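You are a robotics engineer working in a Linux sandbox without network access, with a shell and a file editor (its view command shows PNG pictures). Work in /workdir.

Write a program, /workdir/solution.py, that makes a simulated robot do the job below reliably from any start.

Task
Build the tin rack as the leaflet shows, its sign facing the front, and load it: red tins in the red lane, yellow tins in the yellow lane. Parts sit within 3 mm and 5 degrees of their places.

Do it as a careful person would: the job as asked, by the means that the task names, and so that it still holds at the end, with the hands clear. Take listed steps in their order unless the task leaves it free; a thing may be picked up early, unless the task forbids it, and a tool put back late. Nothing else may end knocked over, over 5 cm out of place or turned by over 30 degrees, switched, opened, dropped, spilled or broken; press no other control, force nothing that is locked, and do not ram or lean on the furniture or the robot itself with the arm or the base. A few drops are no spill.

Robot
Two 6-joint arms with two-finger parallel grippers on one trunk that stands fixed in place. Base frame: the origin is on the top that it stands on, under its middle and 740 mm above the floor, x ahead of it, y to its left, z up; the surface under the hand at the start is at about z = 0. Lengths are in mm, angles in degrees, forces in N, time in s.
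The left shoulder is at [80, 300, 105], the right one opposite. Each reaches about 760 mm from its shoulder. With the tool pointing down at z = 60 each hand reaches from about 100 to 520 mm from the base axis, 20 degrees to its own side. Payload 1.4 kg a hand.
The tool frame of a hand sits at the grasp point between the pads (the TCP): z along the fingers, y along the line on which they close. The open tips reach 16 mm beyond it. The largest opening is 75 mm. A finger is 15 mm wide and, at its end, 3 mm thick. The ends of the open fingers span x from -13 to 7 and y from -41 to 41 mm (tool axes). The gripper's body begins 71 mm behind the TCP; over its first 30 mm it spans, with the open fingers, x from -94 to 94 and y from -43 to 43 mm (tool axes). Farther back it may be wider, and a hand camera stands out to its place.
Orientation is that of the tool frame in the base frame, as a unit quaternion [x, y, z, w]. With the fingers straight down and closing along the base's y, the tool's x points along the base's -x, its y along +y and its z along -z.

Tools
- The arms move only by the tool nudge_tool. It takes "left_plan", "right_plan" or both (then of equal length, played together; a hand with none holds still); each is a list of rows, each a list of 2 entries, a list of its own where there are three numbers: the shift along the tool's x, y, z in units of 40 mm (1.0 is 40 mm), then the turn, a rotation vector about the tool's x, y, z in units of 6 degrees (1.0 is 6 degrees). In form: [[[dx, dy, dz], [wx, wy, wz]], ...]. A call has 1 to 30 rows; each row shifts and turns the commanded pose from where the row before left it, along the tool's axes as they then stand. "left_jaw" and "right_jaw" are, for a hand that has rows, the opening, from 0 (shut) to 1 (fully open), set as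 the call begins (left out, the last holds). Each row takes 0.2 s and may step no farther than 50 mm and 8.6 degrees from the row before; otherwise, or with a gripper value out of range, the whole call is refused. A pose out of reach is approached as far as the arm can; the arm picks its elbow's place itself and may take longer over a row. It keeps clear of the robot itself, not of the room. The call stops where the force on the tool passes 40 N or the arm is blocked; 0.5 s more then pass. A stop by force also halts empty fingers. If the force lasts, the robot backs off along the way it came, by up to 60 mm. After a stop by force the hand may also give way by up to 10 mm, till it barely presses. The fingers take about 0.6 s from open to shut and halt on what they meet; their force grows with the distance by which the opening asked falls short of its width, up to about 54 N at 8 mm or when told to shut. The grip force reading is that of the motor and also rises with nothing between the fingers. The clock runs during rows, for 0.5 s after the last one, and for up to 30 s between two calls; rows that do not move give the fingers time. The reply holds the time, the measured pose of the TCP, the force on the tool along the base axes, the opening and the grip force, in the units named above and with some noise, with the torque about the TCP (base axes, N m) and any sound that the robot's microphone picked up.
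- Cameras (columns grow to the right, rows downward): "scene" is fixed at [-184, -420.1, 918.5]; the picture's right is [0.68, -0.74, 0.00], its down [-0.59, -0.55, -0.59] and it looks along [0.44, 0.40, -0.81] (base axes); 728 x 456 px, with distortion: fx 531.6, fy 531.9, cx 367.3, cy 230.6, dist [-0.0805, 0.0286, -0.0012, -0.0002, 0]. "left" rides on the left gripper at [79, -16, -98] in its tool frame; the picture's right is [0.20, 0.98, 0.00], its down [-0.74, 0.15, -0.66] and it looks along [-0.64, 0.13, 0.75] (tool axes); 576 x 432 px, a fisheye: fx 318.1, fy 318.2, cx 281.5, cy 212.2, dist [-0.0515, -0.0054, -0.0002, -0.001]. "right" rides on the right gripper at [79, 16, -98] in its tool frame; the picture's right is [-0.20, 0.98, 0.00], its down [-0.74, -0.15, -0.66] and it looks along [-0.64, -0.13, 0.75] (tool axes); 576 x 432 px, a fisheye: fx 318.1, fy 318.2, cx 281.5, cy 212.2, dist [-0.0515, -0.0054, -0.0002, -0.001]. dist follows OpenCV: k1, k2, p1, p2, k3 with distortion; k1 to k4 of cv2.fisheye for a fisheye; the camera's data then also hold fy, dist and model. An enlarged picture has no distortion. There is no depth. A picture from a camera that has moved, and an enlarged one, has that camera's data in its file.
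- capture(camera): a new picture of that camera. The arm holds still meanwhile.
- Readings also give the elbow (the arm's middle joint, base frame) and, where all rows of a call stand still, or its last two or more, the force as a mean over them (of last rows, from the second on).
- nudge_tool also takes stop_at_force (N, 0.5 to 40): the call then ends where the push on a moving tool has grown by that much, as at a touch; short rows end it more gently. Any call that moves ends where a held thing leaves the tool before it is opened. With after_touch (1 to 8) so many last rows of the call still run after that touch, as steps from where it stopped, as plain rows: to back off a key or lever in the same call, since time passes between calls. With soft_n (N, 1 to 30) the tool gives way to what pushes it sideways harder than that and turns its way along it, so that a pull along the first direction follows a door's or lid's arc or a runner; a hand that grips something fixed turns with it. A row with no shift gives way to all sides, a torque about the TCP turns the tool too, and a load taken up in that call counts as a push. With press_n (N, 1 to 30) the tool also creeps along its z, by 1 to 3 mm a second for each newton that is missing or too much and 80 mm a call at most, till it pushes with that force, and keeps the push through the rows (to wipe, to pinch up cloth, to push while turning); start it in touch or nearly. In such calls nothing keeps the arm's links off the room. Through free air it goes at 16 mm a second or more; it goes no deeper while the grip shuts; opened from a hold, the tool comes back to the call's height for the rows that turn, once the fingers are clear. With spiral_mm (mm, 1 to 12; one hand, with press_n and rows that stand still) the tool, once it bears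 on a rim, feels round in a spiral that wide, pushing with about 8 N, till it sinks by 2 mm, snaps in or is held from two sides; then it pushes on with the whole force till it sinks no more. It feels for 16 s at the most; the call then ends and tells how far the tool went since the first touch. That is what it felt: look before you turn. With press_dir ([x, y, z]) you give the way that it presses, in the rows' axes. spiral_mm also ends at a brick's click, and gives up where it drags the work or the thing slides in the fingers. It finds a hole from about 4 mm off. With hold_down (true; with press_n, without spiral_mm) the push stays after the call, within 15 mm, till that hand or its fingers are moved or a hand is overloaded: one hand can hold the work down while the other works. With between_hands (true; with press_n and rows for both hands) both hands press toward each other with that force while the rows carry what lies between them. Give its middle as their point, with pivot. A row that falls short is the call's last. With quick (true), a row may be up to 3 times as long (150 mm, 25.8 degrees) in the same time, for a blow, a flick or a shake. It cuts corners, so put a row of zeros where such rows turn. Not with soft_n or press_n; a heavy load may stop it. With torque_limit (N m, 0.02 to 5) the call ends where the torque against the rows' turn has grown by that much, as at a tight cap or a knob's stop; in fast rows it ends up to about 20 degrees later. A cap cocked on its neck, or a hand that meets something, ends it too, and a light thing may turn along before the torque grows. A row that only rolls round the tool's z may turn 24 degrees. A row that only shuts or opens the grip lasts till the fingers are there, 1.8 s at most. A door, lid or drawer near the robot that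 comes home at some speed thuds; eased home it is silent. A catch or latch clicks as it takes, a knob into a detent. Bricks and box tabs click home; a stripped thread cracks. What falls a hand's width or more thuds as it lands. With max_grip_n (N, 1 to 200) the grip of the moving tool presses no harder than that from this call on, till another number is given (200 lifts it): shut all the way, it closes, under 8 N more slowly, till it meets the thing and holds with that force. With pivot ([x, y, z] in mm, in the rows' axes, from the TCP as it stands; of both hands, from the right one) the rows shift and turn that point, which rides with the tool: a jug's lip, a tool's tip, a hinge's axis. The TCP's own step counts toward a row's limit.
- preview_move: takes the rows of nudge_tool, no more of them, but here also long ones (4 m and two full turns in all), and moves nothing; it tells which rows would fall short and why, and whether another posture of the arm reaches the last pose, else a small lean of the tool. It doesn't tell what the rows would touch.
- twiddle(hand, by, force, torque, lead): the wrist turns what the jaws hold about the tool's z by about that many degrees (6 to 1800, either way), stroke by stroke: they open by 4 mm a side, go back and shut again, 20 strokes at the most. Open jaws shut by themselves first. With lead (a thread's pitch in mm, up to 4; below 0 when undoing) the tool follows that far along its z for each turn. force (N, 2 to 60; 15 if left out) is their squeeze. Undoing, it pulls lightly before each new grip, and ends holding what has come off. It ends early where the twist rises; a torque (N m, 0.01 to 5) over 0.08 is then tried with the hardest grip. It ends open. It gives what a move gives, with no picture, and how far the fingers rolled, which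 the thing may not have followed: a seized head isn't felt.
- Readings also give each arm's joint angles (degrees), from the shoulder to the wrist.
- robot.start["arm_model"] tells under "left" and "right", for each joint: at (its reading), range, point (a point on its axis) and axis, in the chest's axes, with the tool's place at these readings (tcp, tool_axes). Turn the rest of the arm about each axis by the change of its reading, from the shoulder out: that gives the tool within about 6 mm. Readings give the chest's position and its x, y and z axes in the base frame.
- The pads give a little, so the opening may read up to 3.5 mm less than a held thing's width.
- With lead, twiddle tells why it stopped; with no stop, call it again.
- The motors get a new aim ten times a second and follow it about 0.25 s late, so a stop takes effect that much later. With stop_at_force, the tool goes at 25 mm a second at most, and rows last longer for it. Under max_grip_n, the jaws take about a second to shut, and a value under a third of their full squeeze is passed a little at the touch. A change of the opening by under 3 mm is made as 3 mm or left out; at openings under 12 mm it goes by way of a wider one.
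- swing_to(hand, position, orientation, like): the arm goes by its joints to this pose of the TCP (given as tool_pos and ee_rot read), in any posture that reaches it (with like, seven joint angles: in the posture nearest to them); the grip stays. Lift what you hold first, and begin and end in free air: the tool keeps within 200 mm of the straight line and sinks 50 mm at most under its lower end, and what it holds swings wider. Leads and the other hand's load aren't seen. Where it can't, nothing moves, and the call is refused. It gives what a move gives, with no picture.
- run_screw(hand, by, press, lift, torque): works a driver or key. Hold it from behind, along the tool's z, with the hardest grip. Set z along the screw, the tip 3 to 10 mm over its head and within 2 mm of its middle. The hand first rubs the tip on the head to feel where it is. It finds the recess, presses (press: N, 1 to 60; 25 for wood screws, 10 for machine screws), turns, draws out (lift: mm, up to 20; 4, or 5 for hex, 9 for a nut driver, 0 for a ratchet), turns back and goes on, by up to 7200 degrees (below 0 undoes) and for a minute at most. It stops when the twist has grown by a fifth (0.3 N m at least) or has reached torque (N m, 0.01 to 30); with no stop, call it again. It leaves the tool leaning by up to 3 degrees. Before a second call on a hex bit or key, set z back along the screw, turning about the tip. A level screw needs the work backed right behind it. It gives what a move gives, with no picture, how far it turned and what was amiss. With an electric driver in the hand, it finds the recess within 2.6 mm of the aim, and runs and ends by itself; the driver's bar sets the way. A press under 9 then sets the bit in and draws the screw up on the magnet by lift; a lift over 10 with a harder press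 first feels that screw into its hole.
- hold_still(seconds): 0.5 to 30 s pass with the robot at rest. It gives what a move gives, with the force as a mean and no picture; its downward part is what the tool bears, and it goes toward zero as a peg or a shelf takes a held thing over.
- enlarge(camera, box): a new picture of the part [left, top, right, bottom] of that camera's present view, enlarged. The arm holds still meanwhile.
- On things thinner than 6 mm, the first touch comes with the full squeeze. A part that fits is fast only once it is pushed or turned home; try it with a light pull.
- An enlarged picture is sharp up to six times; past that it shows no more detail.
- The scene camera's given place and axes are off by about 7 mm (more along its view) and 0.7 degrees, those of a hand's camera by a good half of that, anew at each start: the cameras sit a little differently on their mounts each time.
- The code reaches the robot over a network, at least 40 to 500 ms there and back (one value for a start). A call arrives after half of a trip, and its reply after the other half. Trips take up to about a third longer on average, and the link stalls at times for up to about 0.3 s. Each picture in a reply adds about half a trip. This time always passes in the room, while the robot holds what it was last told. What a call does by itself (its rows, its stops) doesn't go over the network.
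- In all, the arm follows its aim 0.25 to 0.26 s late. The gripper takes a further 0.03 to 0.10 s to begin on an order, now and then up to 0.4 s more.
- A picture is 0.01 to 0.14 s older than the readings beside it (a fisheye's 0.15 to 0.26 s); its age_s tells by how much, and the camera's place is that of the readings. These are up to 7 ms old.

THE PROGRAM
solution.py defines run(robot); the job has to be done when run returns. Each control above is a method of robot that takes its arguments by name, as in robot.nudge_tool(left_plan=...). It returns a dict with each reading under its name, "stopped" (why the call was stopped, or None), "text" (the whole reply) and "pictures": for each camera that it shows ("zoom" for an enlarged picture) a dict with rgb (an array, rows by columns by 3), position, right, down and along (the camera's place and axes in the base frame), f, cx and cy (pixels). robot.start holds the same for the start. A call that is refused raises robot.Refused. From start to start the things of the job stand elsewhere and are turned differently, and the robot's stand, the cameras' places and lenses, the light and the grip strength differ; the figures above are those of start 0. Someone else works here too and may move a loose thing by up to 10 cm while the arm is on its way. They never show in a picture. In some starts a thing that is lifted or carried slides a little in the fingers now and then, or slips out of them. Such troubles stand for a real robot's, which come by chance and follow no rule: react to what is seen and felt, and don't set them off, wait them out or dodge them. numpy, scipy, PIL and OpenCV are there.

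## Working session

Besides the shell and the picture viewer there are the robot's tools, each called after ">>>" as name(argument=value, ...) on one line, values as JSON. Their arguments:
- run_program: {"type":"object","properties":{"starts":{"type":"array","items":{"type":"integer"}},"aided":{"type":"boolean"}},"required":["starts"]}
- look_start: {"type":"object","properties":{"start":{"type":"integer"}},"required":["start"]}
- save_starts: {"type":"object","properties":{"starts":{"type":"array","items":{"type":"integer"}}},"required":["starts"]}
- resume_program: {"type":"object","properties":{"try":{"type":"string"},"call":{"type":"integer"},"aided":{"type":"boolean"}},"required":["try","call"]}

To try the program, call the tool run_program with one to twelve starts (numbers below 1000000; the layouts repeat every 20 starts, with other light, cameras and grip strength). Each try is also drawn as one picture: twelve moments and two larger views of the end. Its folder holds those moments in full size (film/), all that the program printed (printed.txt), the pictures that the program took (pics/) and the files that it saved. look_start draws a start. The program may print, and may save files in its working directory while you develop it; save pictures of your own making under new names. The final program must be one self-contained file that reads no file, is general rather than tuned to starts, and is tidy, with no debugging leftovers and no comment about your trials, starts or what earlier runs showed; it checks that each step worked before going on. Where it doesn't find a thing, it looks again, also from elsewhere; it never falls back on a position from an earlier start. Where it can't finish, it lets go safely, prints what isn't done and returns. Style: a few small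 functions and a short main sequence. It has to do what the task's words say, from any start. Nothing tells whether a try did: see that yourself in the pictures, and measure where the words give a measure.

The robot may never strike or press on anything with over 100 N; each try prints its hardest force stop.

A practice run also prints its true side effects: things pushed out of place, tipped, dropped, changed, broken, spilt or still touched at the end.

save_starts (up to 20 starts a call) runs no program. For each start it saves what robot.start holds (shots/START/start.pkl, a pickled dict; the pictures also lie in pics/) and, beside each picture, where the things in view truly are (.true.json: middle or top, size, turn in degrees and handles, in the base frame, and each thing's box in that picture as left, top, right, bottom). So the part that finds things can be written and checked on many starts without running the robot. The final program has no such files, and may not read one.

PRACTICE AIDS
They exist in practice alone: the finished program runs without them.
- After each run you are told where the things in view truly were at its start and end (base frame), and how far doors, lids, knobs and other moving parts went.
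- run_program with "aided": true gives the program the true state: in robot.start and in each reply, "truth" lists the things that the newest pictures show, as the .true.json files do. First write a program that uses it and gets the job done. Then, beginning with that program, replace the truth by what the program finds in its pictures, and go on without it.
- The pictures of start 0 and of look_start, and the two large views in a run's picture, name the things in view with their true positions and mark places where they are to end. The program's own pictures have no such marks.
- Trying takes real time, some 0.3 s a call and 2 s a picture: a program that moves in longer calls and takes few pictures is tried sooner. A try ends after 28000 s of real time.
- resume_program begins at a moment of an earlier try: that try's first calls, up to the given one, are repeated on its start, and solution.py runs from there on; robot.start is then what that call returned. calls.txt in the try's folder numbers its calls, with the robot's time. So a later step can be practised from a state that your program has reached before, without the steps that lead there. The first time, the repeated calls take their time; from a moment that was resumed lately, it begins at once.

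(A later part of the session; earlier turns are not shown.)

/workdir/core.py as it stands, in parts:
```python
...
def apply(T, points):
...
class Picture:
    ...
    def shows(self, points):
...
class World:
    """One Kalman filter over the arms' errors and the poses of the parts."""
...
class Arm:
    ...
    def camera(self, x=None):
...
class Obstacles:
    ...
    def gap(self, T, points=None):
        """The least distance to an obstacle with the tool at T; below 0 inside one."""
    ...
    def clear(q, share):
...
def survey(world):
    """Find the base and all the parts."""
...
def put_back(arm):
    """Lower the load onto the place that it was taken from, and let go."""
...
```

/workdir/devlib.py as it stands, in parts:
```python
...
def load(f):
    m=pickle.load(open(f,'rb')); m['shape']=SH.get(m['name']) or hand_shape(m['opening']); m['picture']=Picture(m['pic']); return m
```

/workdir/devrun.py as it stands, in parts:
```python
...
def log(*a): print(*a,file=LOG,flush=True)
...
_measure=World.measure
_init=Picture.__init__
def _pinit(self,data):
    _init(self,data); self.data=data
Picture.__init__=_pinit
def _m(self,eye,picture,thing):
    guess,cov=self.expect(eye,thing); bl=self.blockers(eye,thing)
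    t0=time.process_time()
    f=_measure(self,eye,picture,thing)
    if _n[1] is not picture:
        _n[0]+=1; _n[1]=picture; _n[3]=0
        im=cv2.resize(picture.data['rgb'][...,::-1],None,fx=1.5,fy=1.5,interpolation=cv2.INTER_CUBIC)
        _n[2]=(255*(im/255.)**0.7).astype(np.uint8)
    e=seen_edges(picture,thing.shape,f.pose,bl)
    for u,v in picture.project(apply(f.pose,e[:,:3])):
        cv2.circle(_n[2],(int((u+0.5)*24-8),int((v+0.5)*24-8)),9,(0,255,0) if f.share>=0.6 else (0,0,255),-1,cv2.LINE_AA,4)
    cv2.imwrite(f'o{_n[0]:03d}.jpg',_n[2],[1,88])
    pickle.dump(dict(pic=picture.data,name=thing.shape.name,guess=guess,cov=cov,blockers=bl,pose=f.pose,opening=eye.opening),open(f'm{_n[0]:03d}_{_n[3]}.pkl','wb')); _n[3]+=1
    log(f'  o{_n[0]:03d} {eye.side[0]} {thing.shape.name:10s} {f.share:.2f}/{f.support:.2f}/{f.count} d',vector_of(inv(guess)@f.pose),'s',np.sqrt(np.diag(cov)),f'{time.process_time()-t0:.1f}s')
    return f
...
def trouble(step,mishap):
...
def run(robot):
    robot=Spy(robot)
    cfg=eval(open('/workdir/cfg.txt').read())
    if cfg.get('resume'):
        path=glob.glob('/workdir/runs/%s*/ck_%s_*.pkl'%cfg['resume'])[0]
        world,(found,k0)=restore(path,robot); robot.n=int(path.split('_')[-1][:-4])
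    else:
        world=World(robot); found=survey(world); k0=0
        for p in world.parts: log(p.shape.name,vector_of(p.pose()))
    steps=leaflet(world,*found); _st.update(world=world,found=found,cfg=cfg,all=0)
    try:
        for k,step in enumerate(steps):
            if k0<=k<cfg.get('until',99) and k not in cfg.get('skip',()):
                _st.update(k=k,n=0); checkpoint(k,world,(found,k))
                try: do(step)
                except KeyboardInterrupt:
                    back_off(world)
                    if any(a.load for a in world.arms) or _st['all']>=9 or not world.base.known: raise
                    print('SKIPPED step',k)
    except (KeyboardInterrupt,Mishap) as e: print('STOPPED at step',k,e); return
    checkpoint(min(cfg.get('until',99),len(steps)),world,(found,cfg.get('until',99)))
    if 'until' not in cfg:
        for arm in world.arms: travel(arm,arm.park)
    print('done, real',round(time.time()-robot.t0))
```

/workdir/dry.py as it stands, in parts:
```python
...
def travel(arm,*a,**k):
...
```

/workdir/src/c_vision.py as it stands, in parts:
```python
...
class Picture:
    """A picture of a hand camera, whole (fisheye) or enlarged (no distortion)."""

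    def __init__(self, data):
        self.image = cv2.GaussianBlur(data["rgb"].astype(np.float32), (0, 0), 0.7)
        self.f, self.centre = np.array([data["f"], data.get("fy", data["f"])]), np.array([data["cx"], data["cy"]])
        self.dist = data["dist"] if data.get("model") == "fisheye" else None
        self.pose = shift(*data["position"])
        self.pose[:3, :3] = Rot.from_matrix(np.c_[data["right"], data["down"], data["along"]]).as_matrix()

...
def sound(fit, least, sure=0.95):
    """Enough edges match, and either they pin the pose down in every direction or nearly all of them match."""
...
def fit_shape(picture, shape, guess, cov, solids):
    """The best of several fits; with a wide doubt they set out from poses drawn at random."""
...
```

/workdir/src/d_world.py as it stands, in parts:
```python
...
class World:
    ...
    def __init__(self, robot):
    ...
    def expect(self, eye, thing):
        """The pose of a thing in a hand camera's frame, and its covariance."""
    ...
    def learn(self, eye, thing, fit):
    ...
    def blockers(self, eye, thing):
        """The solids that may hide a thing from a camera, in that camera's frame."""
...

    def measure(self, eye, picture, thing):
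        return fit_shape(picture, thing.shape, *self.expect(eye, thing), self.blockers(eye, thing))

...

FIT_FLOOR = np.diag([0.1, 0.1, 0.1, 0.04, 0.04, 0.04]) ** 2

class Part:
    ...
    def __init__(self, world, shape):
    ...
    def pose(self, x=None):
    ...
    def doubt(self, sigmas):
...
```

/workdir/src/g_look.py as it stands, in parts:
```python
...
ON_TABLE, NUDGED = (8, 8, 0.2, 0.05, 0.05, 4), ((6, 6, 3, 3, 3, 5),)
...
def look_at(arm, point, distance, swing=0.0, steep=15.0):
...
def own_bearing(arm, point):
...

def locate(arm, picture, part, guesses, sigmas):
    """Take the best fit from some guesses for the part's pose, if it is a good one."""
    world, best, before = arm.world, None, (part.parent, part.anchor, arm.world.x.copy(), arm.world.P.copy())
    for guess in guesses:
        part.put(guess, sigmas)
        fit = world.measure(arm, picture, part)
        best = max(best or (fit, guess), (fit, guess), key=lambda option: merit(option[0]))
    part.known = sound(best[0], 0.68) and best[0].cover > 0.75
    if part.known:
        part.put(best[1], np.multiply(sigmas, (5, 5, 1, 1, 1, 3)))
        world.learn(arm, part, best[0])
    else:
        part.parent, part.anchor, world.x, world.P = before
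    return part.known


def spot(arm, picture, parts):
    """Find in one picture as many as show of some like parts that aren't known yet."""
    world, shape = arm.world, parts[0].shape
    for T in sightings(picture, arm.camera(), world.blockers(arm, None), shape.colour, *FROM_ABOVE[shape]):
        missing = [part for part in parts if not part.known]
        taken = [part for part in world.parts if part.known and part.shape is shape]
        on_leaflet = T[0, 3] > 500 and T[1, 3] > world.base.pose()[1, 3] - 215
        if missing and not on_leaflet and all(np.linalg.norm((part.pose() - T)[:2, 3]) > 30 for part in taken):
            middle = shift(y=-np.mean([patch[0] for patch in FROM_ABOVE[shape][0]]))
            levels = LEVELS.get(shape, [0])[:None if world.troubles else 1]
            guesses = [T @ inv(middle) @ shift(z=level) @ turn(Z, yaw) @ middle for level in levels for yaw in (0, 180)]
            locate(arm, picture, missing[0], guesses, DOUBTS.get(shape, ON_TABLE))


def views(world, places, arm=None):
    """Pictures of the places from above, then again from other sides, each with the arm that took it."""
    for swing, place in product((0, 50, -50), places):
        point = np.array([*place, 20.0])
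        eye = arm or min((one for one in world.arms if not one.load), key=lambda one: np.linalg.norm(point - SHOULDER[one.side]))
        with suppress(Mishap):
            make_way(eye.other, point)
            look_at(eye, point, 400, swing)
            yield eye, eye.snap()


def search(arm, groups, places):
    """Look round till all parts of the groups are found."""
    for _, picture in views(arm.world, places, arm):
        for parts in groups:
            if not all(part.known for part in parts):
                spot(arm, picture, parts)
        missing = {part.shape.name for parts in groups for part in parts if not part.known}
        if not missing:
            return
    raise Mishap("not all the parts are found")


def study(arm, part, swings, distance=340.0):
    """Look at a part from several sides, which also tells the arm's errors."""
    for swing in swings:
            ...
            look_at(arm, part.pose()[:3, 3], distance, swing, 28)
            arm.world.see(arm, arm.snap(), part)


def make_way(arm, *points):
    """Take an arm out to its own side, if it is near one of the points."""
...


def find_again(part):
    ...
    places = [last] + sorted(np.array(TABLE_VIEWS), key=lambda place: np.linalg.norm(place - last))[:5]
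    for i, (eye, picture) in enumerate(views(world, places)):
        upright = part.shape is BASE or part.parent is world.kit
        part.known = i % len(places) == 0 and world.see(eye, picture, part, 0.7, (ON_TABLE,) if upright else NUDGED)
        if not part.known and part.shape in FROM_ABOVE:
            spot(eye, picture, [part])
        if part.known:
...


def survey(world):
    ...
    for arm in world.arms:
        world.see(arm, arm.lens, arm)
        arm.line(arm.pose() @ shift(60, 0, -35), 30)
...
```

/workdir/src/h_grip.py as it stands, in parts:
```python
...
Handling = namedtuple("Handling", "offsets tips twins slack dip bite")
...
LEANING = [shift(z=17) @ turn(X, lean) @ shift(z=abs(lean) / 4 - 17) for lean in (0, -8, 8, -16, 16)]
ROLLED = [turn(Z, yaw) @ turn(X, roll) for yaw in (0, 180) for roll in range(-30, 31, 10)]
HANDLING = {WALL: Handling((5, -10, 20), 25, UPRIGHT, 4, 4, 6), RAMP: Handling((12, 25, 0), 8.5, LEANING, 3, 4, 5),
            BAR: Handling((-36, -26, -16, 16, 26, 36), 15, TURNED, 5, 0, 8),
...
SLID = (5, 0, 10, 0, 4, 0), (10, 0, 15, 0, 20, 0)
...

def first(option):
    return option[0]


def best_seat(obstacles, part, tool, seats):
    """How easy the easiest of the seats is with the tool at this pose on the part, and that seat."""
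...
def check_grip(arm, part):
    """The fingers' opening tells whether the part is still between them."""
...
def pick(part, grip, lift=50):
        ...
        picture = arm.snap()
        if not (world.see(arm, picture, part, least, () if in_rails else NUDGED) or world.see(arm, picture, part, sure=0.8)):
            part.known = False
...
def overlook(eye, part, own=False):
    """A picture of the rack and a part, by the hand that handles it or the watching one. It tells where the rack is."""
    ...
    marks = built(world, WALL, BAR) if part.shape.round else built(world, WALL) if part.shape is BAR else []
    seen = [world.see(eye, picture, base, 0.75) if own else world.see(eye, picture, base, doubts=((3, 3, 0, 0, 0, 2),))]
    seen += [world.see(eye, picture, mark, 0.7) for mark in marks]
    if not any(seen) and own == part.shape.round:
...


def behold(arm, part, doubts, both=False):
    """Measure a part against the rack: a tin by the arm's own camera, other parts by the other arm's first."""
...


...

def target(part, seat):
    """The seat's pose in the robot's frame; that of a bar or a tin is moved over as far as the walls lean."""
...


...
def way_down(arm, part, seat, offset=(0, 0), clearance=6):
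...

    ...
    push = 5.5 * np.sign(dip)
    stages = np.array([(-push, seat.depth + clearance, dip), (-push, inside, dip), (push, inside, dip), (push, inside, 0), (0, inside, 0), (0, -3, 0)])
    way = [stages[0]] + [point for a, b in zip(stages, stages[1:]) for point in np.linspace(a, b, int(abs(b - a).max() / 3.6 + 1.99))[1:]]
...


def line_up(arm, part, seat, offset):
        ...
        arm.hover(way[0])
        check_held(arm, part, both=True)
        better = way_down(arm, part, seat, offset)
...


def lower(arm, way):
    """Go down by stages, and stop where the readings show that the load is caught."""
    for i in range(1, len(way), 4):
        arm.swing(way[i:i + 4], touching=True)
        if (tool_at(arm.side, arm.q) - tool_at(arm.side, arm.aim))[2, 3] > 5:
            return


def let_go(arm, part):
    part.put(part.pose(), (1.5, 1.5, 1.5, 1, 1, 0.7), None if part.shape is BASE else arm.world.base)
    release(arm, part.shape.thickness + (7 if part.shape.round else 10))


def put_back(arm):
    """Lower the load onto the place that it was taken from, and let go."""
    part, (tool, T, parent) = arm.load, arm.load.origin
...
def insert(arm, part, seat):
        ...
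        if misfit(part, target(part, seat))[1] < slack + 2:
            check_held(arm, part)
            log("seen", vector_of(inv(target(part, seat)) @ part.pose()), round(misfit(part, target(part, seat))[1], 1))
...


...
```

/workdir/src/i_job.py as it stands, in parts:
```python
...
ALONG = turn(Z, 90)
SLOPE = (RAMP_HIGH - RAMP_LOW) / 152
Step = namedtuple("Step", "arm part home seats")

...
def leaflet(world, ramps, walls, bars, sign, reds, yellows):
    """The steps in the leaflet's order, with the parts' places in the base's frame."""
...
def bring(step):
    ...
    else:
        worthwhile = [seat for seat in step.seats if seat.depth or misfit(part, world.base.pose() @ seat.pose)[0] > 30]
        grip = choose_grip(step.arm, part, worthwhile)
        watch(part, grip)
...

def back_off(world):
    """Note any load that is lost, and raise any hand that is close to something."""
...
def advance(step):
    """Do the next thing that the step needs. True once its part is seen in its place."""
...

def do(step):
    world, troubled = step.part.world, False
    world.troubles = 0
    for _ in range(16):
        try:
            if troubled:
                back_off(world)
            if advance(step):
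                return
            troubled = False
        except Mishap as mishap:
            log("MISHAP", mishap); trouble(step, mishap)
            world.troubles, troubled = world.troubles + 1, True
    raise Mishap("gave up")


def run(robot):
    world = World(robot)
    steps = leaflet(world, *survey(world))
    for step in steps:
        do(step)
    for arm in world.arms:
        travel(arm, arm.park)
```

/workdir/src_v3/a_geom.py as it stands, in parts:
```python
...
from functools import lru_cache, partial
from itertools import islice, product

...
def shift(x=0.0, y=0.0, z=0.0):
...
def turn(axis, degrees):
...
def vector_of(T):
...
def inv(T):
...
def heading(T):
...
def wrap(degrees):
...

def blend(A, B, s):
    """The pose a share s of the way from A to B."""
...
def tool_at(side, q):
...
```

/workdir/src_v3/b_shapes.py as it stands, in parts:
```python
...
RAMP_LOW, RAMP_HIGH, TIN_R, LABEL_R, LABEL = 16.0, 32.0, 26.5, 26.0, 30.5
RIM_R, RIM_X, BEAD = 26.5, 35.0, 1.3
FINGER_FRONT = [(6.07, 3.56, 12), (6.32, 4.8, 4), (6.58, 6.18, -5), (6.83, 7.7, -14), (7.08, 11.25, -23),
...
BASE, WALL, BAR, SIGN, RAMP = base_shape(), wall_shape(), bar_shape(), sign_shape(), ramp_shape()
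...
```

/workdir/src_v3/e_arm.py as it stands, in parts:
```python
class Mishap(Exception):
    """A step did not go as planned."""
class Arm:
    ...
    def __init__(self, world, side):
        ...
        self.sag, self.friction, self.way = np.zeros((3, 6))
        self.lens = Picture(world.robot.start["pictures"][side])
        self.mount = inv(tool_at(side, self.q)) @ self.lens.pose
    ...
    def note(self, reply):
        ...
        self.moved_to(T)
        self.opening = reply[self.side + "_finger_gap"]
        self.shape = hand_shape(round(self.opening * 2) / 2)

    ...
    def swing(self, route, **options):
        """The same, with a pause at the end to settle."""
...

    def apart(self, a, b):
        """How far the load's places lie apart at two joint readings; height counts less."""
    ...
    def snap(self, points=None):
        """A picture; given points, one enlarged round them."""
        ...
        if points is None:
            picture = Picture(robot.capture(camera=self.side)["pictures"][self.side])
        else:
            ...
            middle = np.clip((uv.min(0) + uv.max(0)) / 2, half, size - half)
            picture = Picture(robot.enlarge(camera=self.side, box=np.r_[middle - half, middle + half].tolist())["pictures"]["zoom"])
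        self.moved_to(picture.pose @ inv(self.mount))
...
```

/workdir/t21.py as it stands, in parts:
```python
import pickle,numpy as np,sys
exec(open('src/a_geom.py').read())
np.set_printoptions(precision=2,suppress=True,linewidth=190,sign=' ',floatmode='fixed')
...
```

```bash
cd /workdir; rm -rf src_v4; cp -r src src_v4
python3 - <<'P'
import re
def sub(f,a,b,n=1):
    p='/workdir/'+f; s=open(p).read()
    assert s.count(a)>=1,(f,a)
    if n==1: assert s.count(a)==1,(f,a,s.count(a))
    open(p,'w').write(s.replace(a,b))
sub('src/a_geom.py','from itertools import islice, product','from itertools import islice, permutations, product')
sub('src/c_vision.py','''    def __init__(self, data):
        self.image =''','''    def __init__(self, data, eye):
        self.eye = eye
        self.image =''')
s=open('/workdir/src/d_world.py').read()
i=s.index('    def measure(self'); j=s.index('FIT_FLOOR = ')
s=s[:i]+'''    def measure(self, thing, picture):
        return fit_shape(picture, thing.shape, *self.expect(picture.eye, thing), self.blockers(picture.eye, thing))

    def match(self, thing, picture, least, sure):
        """Fit a thing in a picture and learn from the fit if it is sound. Gives whether it is, and a score."""
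        guess, cov = self.expect(picture.eye, thing)
        fit = self.measure(thing, picture)
        off = vector_of(inv(guess) @ fit.pose)
        good = sound(fit, least, sure) and off @ inv(cov + FIT_FLOOR * 9) @ off < 30
        if good:
            self.learn(picture.eye, thing, fit)
        return good, (2 * fit.share + fit.support) / 3

    def see(self, thing, *pictures, least=0.6, doubts=(), sure=0.95):
        """Find a thing in pictures. If it fits poorly where expected, try each of the doubts and keep what fits best."""
        x, P = self.x.copy(), self.P.copy()
        good, scores = zip(*[self.match(thing, picture, least, sure) for picture in pictures])
        best = np.mean(scores) + (0.05 if any(good) else 0), any(good), self.x, self.P
        for sigmas, (leading, *others) in product(doubts, permutations(pictures)):
            if best[0] > 0.75 and best[1]:
                break
            self.x, self.P = x.copy(), P.copy()
            thing.doubt(sigmas)
            good, score = self.match(thing, leading, max(least, 0.72), sure)
            if good:
                score = np.mean([score] + [self.match(thing, picture, least, sure)[1] for picture in others])
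                log("doubt", sigmas, leading.eye.side, round(score, 2), "against", round(best[0], 2), best[1])
                best = max(best, (score, True, self.x, self.P), key=first)
        _, seen, self.x, self.P = best
        return seen


'''+s[j:]
open('/workdir/src/d_world.py','w').write(s)
sub('src/h_grip.py','''def first(option):
    return option[0]


''','')
sub('src/a_geom.py','''def blend(A''','''def first(option):
    return option[0]


def blend(A''')
sub('src/e_arm.py','Picture(world.robot.start["pictures"][side])','Picture(world.robot.start["pictures"][side], self)')
sub('src/e_arm.py','Picture(robot.capture(camera=self.side)["pictures"][self.side])','Picture(robot.capture(camera=self.side)["pictures"][self.side], self)')
sub('src/e_arm.py','''.tolist())["pictures"]["zoom"])''','''.tolist())["pictures"]["zoom"], self)''')
sub('src/e_arm.py','''        self.opening = reply[self.side + "_finger_gap"]
''','''        self.opening, self.upthrust = reply[self.side + "_finger_gap"], reply[self.side + "_wrist_force"][2]
''')
sub('src/e_arm.py','''    def apart(self''','''    def above(self, q):
        """How far the tool is above where it would be at the readings q."""
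        return (tool_at(self.side, self.q) - tool_at(self.side, q))[2, 3]

    def apart(self''')
g='src/g_look.py'
sub(g,'def locate(arm, picture, part, guesses, sigmas):','def locate(part, picture, guesses, sigmas):')
sub(g,'world, best, before = arm.world, None, (part.parent, part.anchor, arm.world.x.copy(), arm.world.P.copy())','world, best, before = part.world, None, (part.parent, part.anchor, part.world.x.copy(), part.world.P.copy())')
sub(g,'fit = world.measure(arm, picture, part)','fit = world.measure(part, picture)')
sub(g,'world.learn(arm, part, best[0])','world.learn(picture.eye, part, best[0])')
sub(g,'def spot(arm, picture, parts):','def spot(parts, picture):')
sub(g,'world, shape = arm.world, parts[0].shape','arm, world, shape = picture.eye, parts[0].world, parts[0].shape')
sub(g,'locate(arm, picture, missing[0], guesses','locate(missing[0], picture, guesses')
sub(g,'then again from other sides, each with the arm that took it."""','then again from other sides."""')
sub(g,'yield eye, eye.snap()','yield eye.snap()')
sub(g,'for _, picture in views(','for picture in views(')
sub(g,'spot(arm, picture, parts)','spot(parts, picture)')
sub(g,'arm.world.see(arm, arm.snap(), part)','arm.world.see(part, arm.snap())')
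sub(g,'for i, (eye, picture) in enumerate','for i, picture in enumerate')
sub(g,'world.see(eye, picture, part, 0.7, (ON_TABLE,) if upright else NUDGED)','world.see(part, picture, least=0.7, doubts=(ON_TABLE,) if upright else NUDGED)')
sub(g,'spot(eye, picture, [part])','spot([part], picture)')
sub(g,'world.see(arm, arm.lens, arm)','world.see(arm, arm.lens)')
sub(g,'''def make_way(''','''def tell_ends(arm, ramp):
    """From above a ramp looks much the same either way round, so look at it from its side."""
    T = ramp.pose()
    make_way(arm.other, T[:3, 3])
    look_at(arm, T[:3, 3], 280, np.clip((heading(T) - own_bearing(arm, T[:3, 3])) % 180 - 90, -65, 65), 45)
    middle, normal = shift(z=(RAMP_LOW + RAMP_HIGH) / 2), np.array([-SLOPE, 0, 1]) / np.hypot(SLOPE, 1)
    if not locate(ramp, arm.snap(), [T, T @ middle @ turn(normal, 180) @ inv(middle)], (4, 4, 4, 2, 3, 3)):
        raise Mishap("the ramp is not where it was")
    log("NOTE ends", round(wrap(heading(ramp.pose()) - heading(T))), vector_of(inv(turn(Z, heading(ramp.pose()))) @ ramp.pose())[2:5])


def make_way(''')
sub('src/i_job.py','SLOPE = (RAMP_HIGH - RAMP_LOW) / 152\n','')
sub('src/b_shapes.py','RIM_R, RIM_X, BEAD = ','SLOPE = (RAMP_HIGH - RAMP_LOW) / 152\nRIM_R, RIM_X, BEAD = ')
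h='src/h_grip.py'
sub(h,'RAMP: Handling((12, 25, 0), 8.5, LEANING, 3, 4, 5)','RAMP: Handling((12, 25, 0), 8.5, LEANING, 3, 0, 5)')
sub(h,'(world.see(arm, picture, part, least, () if in_rails else NUDGED) or world.see(arm, picture, part, sure=0.8))','(world.see(part, picture, least=least, doubts=() if in_rails else NUDGED) or world.see(part, picture, sure=0.8))')
sub(h,'''[world.see(eye, picture, base, 0.75) if own else world.see(eye, picture, base, doubts=((3, 3, 0, 0, 0, 2),))]''','''[world.see(base, picture, least=0.75) if own else world.see(base, picture, doubts=((3, 3, 0, 0, 0, 2),))]''')
sub(h,'world.see(eye, picture, mark, 0.7)','world.see(mark, picture, least=0.7)')
s=open('/workdir/'+h).read()
i=s.index('def behold('); j=s.index('def target(')
s=s[:i]+'''def behold(arm, part, doubts):
    """Measure a part against the rack: a tin by the arm's own camera, other parts by both arms' cameras."""
    eyes = (arm,) if part.shape.round else (arm.other, arm)
    return arm.world.see(part, *[overlook(eye, part, eye is arm) for eye in eyes], doubts=doubts)


def check_held(arm, part):
    check_grip(arm, part)
    part.doubt((1, 0, 1, 0, 0.7, 0))
    if not behold(arm, part, SLID):
        raise Mishap(f"the {part.shape.name} in the hand can't be made out")


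'''+s[j:]
i=s.index('def lower('); j=s.index('def let_go(')
s=s[:i]+'''def lower(arm, way):
    """Go down by stages, urging the shoulder on where it trails. Stop where the load is caught."""
    urge, free = np.zeros(6), arm.upthrust
    for i in range(1, len(way), 4):
        stage = way[i:i + 4]
        arm.swing([q + urge for q in stage], touching=True)
        while arm.above(stage[-1]) > 2:
            log("lag", round(arm.above(stage[-1]), 1), round(arm.above(arm.aim), 1), round(arm.upthrust - free, 1))
            if arm.above(arm.aim) > 11 or arm.upthrust > free + 6:
                return
            urge[1] += 0.35
            arm.swing([stage[-1] + urge], touching=True)


'''+s[j:]
s=s.replace('check_held(arm, part, both=True)','check_held(arm, part)').replace('(0, inside, 0), (0, -3, 0)])','(0, inside, 0), (0, -1.5, 0)])')
open('/workdir/'+h,'w').write(s)
sub('src/i_job.py','''    else:
        worthwhile =''','''    else:
        if part.shape is RAMP:
            tell_ends(step.arm, part)
        worthwhile =''')
sub('devrun.py','''def _pinit(self,data):
    _init(self,data); self.data=data''','''def _pinit(self,data,eye):
    _init(self,data,eye); self.data=data''')
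sub('devrun.py','''def _m(self,eye,picture,thing):
    guess''','''def _m(self,thing,picture):
    eye=picture.eye; guess''')
sub('devrun.py','f=_measure(self,eye,picture,thing)','f=_measure(self,thing,picture)')
sub('devlib.py',"Picture(m['pic'])","Picture(m['pic'],None)")
P
cat dry.py dryall.sh; grep -n "see(\|measure(" src/*.py
```

```text
# kinematic dry run of the whole flow on true layouts (no pictures): finds planning failures
from devlib import *
import json,traceback
VERB=os.environ.get('V')
core.log=lambda *a: print('     ',*a) if VERB and a[0] not in('hover','change','entry','felt','seen','home?') else None
core.trouble=lambda step,m: (print('    MISHAP',step.part.shape.name,m), (_ for _ in ()).throw(KeyboardInterrupt()) if R.bump() else None)
class Robot:
    def __init__(s,start):
        s.start=start; s.t=0; s.calls=0; s.pics=0; s.T={}; s.gap={'left':75,'right':75}; s.n=0; s.thick=0; s.mingap=99
        for side in s.gap:
            T=shift(*start[side+'_tool_pos']); T[:3,:3]=Rot.from_quat(start[side+'_ee_rot']).as_matrix(); s.T[side]=T
    def bump(s): s.n+=1; return s.n>4
    def nudge_tool(s,**k):
        for side in s.gap:
            for r in k.get(side+'_plan',[]):
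                v=np.r_[np.array(r[0])*40,np.array(r[1])*6]; assert np.linalg.norm(v[:3])<50 and np.linalg.norm(v[3:])<8.6,v
                s.T[side]=s.T[side]@pose_of(v); s.t+=0.2
            if side+'_jaw' in k: s.gap[side]=k[side+'_jaw']*75 or s.thick-1
        s.t+=0.8; s.calls+=1; r={'stopped':None,'text':''}
        for side in s.gap: r.update({side+'_tool_pos':s.T[side][:3,3],side+'_ee_rot':Rot.from_matrix(s.T[side][:3,:3]).as_quat(),side+'_finger_gap':s.gap[side]})
        return r
    def preview_move(s,**k): s.t+=0.3; return {'text':''}
def snap(self,points=None): R.pics+=1; R.t+=0.4; return None
Arm.snap=snap; World.see=lambda *a,**k: True
_pick=core.pick
def pick(part,*a): R.thick=part.shape.thickness; return _pick(part,*a)
core.pick=pick
def spot(arm,picture,parts):
    for T in TRUTH.get(parts[0].shape,[]):
        missing=[p for p in parts if not p.known]; w=arm.world
        if missing and arm.lens.shows(apply(inv(arm.camera()),apply(T,parts[0].shape.rim))).mean()>0.9 and all(np.linalg.norm((p.pose()-T)[:2,3])>30 for p in w.parts if p.known and p.shape is parts[0].shape): missing[0].put(T,np.ones(6))
core.spot=spot
_travel=core.travel
def travel(arm,*a,**k):
    t0=time.process_time(); r=_travel(arm,*a,**k); dt=time.process_time()-t0
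    if dt>2: print('    slow travel',round(dt,1),arm.load and arm.load.shape.name)
core.travel=travel
def layout(s):
    things={}
    for f in glob.glob(f'/workdir/shots/{s}/**/*.true.json',recursive=True):
        t=json.load(open(f)); t=t.get('things',t) if isinstance(t,dict) else t
        for x in t: things[(x['name'],tuple(x['centre']))]=x
    out={}
    for x in things.values():
        sh,T=truth_pose(x)
        if sh: out.setdefault(sh,[]).append(T)
    out[KIT]=[out[SIGN][0]@shift(0,115,-9)]
    return out
if __name__=='__main__':
  for s in map(int,sys.argv[1].split(',')):
    TRUTH=layout(s); R=Robot(pickle.load(open(f'/workdir/shots/{s}/start.pkl','rb'))); t0=time.process_time()
    try: core.run(R); msg='ok'
    except (Mishap,KeyboardInterrupt) as e: msg='FAIL '+repr(e)+' '+' > '.join(f.name for f in traceback.extract_tb(e.__traceback__))
    print(s,msg,'sim',round(R.t),'calls',R.calls,'pics',R.pics,'cpu',round(time.process_time()-t0),flush=True)
export OMP_NUM_THREADS=1 OPENBLAS_NUM_THREADS=1
timeout 560 python3 dry.py 15,0,1,2,3,4,5,6,7,8 > /tmp/d1.txt 2>&1 &
timeout 560 python3 dry.py 9,10,11,12,13,14,16,17,18,19 > /tmp/d2.txt 2>&1; wait; cat /tmp/d1.txt /tmp/d2.txt | uniq
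src/d_world.py:60:    def measure(self, thing, picture):
src/d_world.py:66:        fit = self.measure(thing, picture)
src/d_world.py:73:    def see(self, thing, *pictures, least=0.6, doubts=(), sure=0.95):
src/g_look.py:30:        fit = world.measure(part, picture)
src/g_look.py:84:            arm.world.see(part, arm.snap())
src/g_look.py:112:        part.known = i % len(places) == 0 and world.see(part, picture, least=0.7, doubts=(ON_TABLE,) if upright else NUDGED)
src/g_look.py:124:        world.see(arm, arm.lens)
src/h_grip.py:91:        if not (world.see(part, picture, least=least, doubts=() if in_rails else NUDGED) or world.see(part, picture, sure=0.8)):
src/h_grip.py:166:    seen = [world.see(base, picture, least=0.75) if own else world.see(base, picture, doubts=((3, 3, 0, 0, 0, 2),))]
src/h_grip.py:167:    seen += [world.see(mark, picture, least=0.7) for mark in marks]
src/h_grip.py:177:    return arm.world.see(part, *[overlook(eye, part, eye is arm) for eye in eyes], doubts=doubts)
```

```bash
cd /workdir; python3 - <<'P'
s=open('src/i_job.py').read()
i=s.index('def do(step)')
s=s[:i]+'''def do(step):
    """Work on a step till its part is seen in its place, starting over after each mishap."""
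    world, troubled = step.part.world, None
    world.troubles = 0
    for _ in range(16):
        try:
            if troubled:
                back_off(world)
            if advance(step):
                return
            troubled = None
        except (Mishap, world.robot.Refused) as mishap:
            log("MISHAP", mishap); trouble(step, mishap)
            world.troubles, troubled = world.troubles + 1, mishap
    raise Mishap(troubled or f"the {step.part.shape.name} doesn't stay in its place")


def withdraw(world):
    """Put back whatever is still held and take the hands clear."""
    for arm in world.arms * 2:
        with suppress(Mishap, world.robot.Refused):
            back_off(world)
            if arm.load:
                put_back(arm)
            travel(arm, arm.park)


def run(robot):
    world, steps = World(robot), None
    try:
        steps = leaflet(world, *survey(world))
        while steps:
            do(steps[0])
            steps.pop(0)
        print("The rack is built and loaded.")
    except (Mishap, robot.Refused) as mishap:
        undone = ", ".join(step.part.shape.name for step in steps) if steps else "all parts"
        print(f"Stopped because {mishap}. Not in place: {undone}.")
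    withdraw(world)
'''
open('src/i_job.py','w').write(s)
s=open('dry.py').read()
s=s.replace("side+'_finger_gap':s.gap[side]}","side+'_finger_gap':s.gap[side],side+'_wrist_force':[0,0,0]}")
s=s.replace("def snap(self,points=None): R.pics+=1; R.t+=0.4; return None","def snap(self,points=None): R.pics+=1; R.t+=0.4; return self.lens")
s=s.replace("def spot(arm,picture,parts):\n","def spot(parts,picture):\n    arm=picture.eye\n")
s=s.replace("core.spot=spot","""core.spot=spot
def locate(part,picture,guesses,sig):
    c=inv(part.pose())@picture.eye.camera(); print('    ends view',c[:3,3].round(),'shown',picture.eye.lens.shows(apply(inv(c),RAMP.rim)).mean().round(2)); return True
core.locate=locate""")
s=s.replace("class Robot:\n","class Robot:\n    Refused=ZeroDivisionError\n")
s=s.replace("'felt','seen','home?')","'felt','seen','home?','lag')")
open('dry.py','w').write(s)
s=open('devrun.py').read()
s=s.replace("""        for arm in world.arms: travel(arm,arm.park)""","        withdraw(world)")
open('devrun.py','w').write(s)
P
python3 build.py devrun.py; bash dryall.sh
```

```text
    ends view [-112.  156.  199.] shown 1.0
    ends view [ -3. 195. 195.] shown 1.0
The rack is built and loaded.
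15 ok sim 572 calls 248 pics 133 cpu 23
    ends view [ 96. 151. 196.] shown 1.0
    ends view [ 78. 184. 209.] shown 1.0
    ends view [  60. -183.  199.] shown 1.0
The rack is built and loaded.
0 ok sim 565 calls 241 pics 135 cpu 23
    ends view [-131. -151.  209.] shown 1.0
    ends view [   3. -195.  195.] shown 1.0
    ends view [  60. -183.  199.] shown 1.0
The rack is built and loaded.
1 ok sim 555 calls 240 pics 135 cpu 21
    ends view [-120. -159.  209.] shown 1.0
    ends view [-104.  162.  199.] shown 1.0
The rack is built and loaded.
2 ok sim 525 calls 227 pics 130 cpu 19
    ends view [120. 159. 209.] shown 1.0
    ends view [  60. -183.  199.] shown 1.0
    ends view [-17. 134. 243.] shown 1.0
The rack is built and loaded.
3 ok sim 566 calls 240 pics 133 cpu 22
    ends view [-73. 181. 195.] shown 1.0
    ends view [ -62. -190.  209.] shown 1.0
The rack is built and loaded.
4 ok sim 561 calls 239 pics 138 cpu 22
    ends view [  60. -183.  199.] shown 1.0
The rack is built and loaded.
5 ok sim 581 calls 249 pics 139 cpu 22
    ends view [-114.  154.  177.] shown 1.0
    ends view [ -3. 195. 195.] shown 1.0
The rack is built and loaded.
6 ok sim 527 calls 229 pics 131 cpu 22
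    ends view [ 132. -140.  199.] shown 1.0
    ends view [  60. -183.  199.] shown 1.0
    ends view [  82. -174.  199.] shown 1.0
    ends view [  60. -183.  199.] shown 1.0
The rack is built and loaded.
7 ok sim 679 calls 287 pics 147 cpu 26
    ends view [-60. 183. 199.] shown 1.0
    ends view [ 46. 176. 181.] shown 1.0
    ends view [  60. -183.  199.] shown 1.0
The rack is built and loaded.
8 ok sim 555 calls 240 pics 135 cpu 24
    ends view [ 131. -141.  199.] shown 1.0
    ends view [  60. -183.  199.] shown 1.0
    ends view [  85. -176.  195.] shown 1.0
    ends view [  60. -183.  199.] shown 1.0
The rack is built and loaded.
9 ok sim 608 calls 255 pics 140 cpu 25
    ends view [-49. 189. 195.] shown 1.0
    ends view [ -62. -190.  209.] shown 1.0
The rack is built and loaded.
10 ok sim 557 calls 239 pics 138 cpu 25
    ends view [-37. 130. 221.] shown 1.0
    ends view [-63. 182. 199.] shown 1.0
The rack is built and loaded.
11 ok sim 596 calls 260 pics 136 cpu 21
    ends view [  67. -191.  192.] shown 1.0
    ends view [  60. -183.  199.] shown 1.0
    ends view [ 127. -145.  199.] shown 1.0
The rack is built and loaded.
12 ok sim 555 calls 242 pics 135 cpu 21
    ends view [-62. 185. 195.] shown 1.0
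    ends view [-60. 183. 199.] shown 1.0
The rack is built and loaded.
13 ok sim 560 calls 239 pics 141 cpu 22
    ends view [ 64. 186. 211.] shown 1.0
    ends view [ 101. -175.  192.] shown 1.0
    ends view [  60. -183.  199.] shown 1.0
The rack is built and loaded.
14 ok sim 651 calls 274 pics 151 cpu 27
    ends view [-112. -165.  209.] shown 1.0
    ends view [ -46. -176.  181.] shown 1.0
The rack is built and loaded.
16 ok sim 531 calls 229 pics 130 cpu 21
    ends view [  60. -183.  199.] shown 1.0
    ends view [  18. -163.  196.] shown 1.0
The rack is built and loaded.
17 ok sim 536 calls 230 pics 131 cpu 23
    ends view [-102.  163.  199.] shown 1.0
    ends view [129. 152. 209.] shown 1.0
    ends view [  60. -183.  199.] shown 1.0
The rack is built and loaded.
18 ok sim 572 calls 243 pics 134 cpu 23
    ends view [ -74. -185.  209.] shown 1.0
    ends view [ 62. 190. 209.] shown 1.0
    ends view [  60. -183.  199.] shown 1.0
The rack is built and loaded.
19 ok sim 554 calls 240 pics 134 cpu 22
```

>>> run_program(starts=[44,51,46])

```text
start 44: the program ran to its end; ended at 748 s after 535 calls; force stops 0; side effects: none; picture: runs/031_start44/film.png
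truly, at the start (base frame, mm): tin rack base middle [323.0, 27.0, 11.0], turned -91.0 degrees; lane wall middle [282.0, 420.0, 51.0], turned -86.0 degrees; lane wall middle [285.0, 374.0, 51.0], turned -86.0 degrees; lane wall middle [288.0, 328.0, 51.0], turned -86.0 degrees; cross bar middle [291.0, 282.0, 27.0], turned 4.0 degrees; cross bar middle [294.0, 236.0, 27.0], turned 4.0 degrees; lane ramp middle [310.0, -344.0, 25.0], turned -96.0 degrees; lane ramp middle [263.0, -445.0, 23.0], turned 128.0 degrees; tomato paste tin middle [241.0, -155.0, 36.0], turned -95.0 degrees; tomato paste tin middle [329.0, -164.0, 36.0], turned -95.0 degrees; tomato paste tin middle [416.0, -173.0, 36.0], turned -95.0 degrees; chilli paste tin middle [231.0, -254.0, 36.0], turned -95.0 degrees; chilli paste tin middle [319.0, -263.0, 36.0], turned -95.0 degrees; chilli paste tin middle [406.0, -272.0, 36.0], turned -96.0 degrees; rack sign middle [297.0, 190.0, 27.0], turned 4.0 degrees; tin board middle [317.0, -276.0, 9.0], turned -96.0 degrees
truly, at the end (base frame, mm): tin rack base middle [323.0, 27.0, 11.0], turned -91.0 degrees; lane wall middle [332.0, -53.0, 54.0], turned -91.0 degrees; lane wall middle [333.0, 27.0, 54.0], turned -91.0 degrees; lane wall middle [333.0, 107.0, 54.0], turned -91.0 degrees; cross bar middle [424.0, 26.0, 85.0], turned -90.0 degrees; cross bar middle [240.0, 28.0, 61.0], turned -90.0 degrees; lane ramp middle [330.0, 67.0, 31.0], turned -91.0 degrees; lane ramp middle [329.0, -13.0, 31.0], turned -91.0 degrees; tomato paste tin middle [375.0, 67.0, 70.0], turned 0.0 degrees; tomato paste tin middle [323.0, 67.0, 65.0], turned 0.0 degrees; tomato paste tin middle [270.0, 67.0, 59.0], turned 0.0 degrees; chilli paste tin middle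 [375.0, -12.0, 71.0], turned 0.0 degrees; chilli paste tin middle [322.0, -12.0, 65.0], turned 0.0 degrees; chilli paste tin middle [269.0, -12.0, 59.0], turned 0.0 degrees; rack sign middle [210.0, 28.0, 29.0], turned -91.0 degrees; tin board middle [317.0, -276.0, 9.0], turned -96.0 degrees
  step 8 call 336 the rack is not where it was
  step 8 call 350 the rack is not where it was
done, real 1319

start 51: the program ran to its end; ended at 117 s after 74 calls; force stops 0; side effects: none; picture: runs/031_start51/film.png
truly, at the start (base frame, mm): tin rack base middle [366.0, 44.0, 11.0], turned 91.0 degrees; lane wall middle [299.0, 431.0, 51.0], turned -91.0 degrees; lane wall middle [299.0, 385.0, 51.0], turned -91.0 degrees; lane wall middle [298.0, 339.0, 51.0], turned -91.0 degrees; cross bar middle [298.0, 293.0, 27.0], turned -1.0 degrees; cross bar middle [297.0, 247.0, 27.0], turned -1.0 degrees; lane ramp middle [157.0, -111.0, 16.0], turned -13.0 degrees; lane ramp middle [324.0, -382.0, 25.0], turned -83.0 degrees; tomato paste tin middle [254.0, -194.0, 36.0], turned -92.0 degrees; tomato paste tin middle [342.0, -198.0, 36.0], turned -92.0 degrees; tomato paste tin middle [430.0, -201.0, 36.0], turned -92.0 degrees; chilli paste tin middle [250.0, -294.0, 36.0], turned -92.0 degrees; chilli paste tin middle [338.0, -298.0, 36.0], turned -92.0 degrees; chilli paste tin middle [426.0, -301.0, 36.0], turned -92.0 degrees; rack sign middle [296.0, 201.0, 27.0], turned -1.0 degrees; tin board middle [337.0, -311.0, 9.0], turned -92.0 degrees
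truly, at the end (base frame, mm): tin rack base middle [303.0, 30.0, 11.0], turned 1.0 degrees; lane wall middle [299.0, 431.0, 51.0], turned -91.0 degrees; lane wall middle [299.0, 385.0, 51.0], turned -91.0 degrees; lane wall middle [298.0, 339.0, 51.0], turned -91.0 degrees; cross bar middle [298.0, 293.0, 27.0], turned -1.0 degrees; cross bar middle [297.0, 247.0, 27.0], turned -1.0 degrees; lane ramp middle [157.0, -111.0, 16.0], turned -13.0 degrees; lane ramp middle [324.0, -382.0, 25.0], turned -83.0 degrees; tomato paste tin middle [254.0, -194.0, 36.0], turned -92.0 degrees; tomato paste tin middle [342.0, -198.0, 36.0], turned -92.0 degrees; tomato paste tin middle [430.0, -201.0, 36.0], turned -92.0 degrees; chilli paste tin middle [250.0, -294.0, 36.0], turned -92.0 degrees; chilli paste tin middle [338.0, -298.0, 36.0], turned -92.0 degrees; chilli paste tin middle [426.0, -301.0, 36.0], turned -92.0 degrees; rack sign middle [296.0, 201.0, 27.0], turned -1.0 degrees; tin board middle [337.0, -311.0, 9.0], turned -92.0 degrees
  step 0 call 51 the base is not where it was
  step 0 call 74 the base can't be turned
  step 0 call 74 the base can't be turned
  step 0 call 74 the base can't be turned
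SKIPPED step 0
  step 1 call 74 the base can't be turned
  step 1 call 74 the base can't be turned
  step 1 call 74 the base can't be turned
  step 1 call 74 the base can't be turned
SKIPPED step 1
  step 2 call 74 the base can't be turned
  step 2 call 74 the base can't be turned
  step 2 call 74 the base can't be turned
  step 2 call 74 the base can't be turned
STOPPED at step 2

start 46: the program ran to its end; ended at 680 s after 489 calls; force stops 0; side effects: none; picture: runs/031_start46/film.png
truly, at the start (base frame, mm): tin rack base middle [270.0, 90.0, 11.0], turned -97.0 degrees; lane wall middle [295.0, 475.0, 51.0], turned -90.0 degrees; lane wall middle [295.0, 429.0, 51.0], turned -90.0 degrees; lane wall middle [295.0, 383.0, 51.0], turned -90.0 degrees; cross bar middle [295.0, 337.0, 27.0], turned 0.0 degrees; cross bar middle [295.0, 291.0, 27.0], turned 0.0 degrees; lane ramp middle [280.0, -305.0, 25.0], turned -88.0 degrees; lane ramp middle [384.0, -416.0, 22.0], turned -41.0 degrees; tomato paste tin middle [187.0, -127.0, 36.0], turned -101.0 degrees; tomato paste tin middle [275.0, -124.0, 36.0], turned -101.0 degrees; tomato paste tin middle [363.0, -122.0, 36.0], turned -101.0 degrees; chilli paste tin middle [190.0, -227.0, 36.0], turned -101.0 degrees; chilli paste tin middle [278.0, -224.0, 36.0], turned -101.0 degrees; chilli paste tin middle [366.0, -222.0, 36.0], turned -102.0 degrees; rack sign middle [295.0, 245.0, 27.0], turned 0.0 degrees; plywood parts board middle [295.0, 360.0, 15.0], turned -90.0 degrees
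truly, at the end (base frame, mm): tin rack base middle [270.0, 90.0, 11.0], turned -97.0 degrees; lane wall middle [269.0, 9.0, 54.0], turned -97.0 degrees; lane wall middle [279.0, 89.0, 54.0], turned -97.0 degrees; lane wall middle [290.0, 168.0, 54.0], turned -97.0 degrees; cross bar middle [371.0, 77.0, 85.0], turned -97.0 degrees; cross bar middle [188.0, 101.0, 62.0], turned -97.0 degrees; lane ramp middle [282.0, 129.0, 31.0], turned -97.0 degrees; lane ramp middle [271.0, 49.0, 31.0], turned -98.0 degrees; tomato paste tin middle [327.0, 124.0, 70.0], turned -7.0 degrees; tomato paste tin middle [275.0, 129.0, 65.0], turned -7.0 degrees; tomato paste tin middle [222.0, 135.0, 59.0], turned -7.0 degrees; chilli paste tin middle [317.0, 46.0, 70.0], turned -7.0 degrees; chilli paste tin middle [264.0, 52.0, 65.0], turned -7.0 degrees; chilli paste tin middle [212.0, 59.0, 59.0], turned -7.0 degrees; rack sign middle [160.0, 104.0, 29.0], turned -97.0 degrees; plywood parts board middle [295.0, 361.0, 15.0], turned -90.0 degrees
done, real 1200
```

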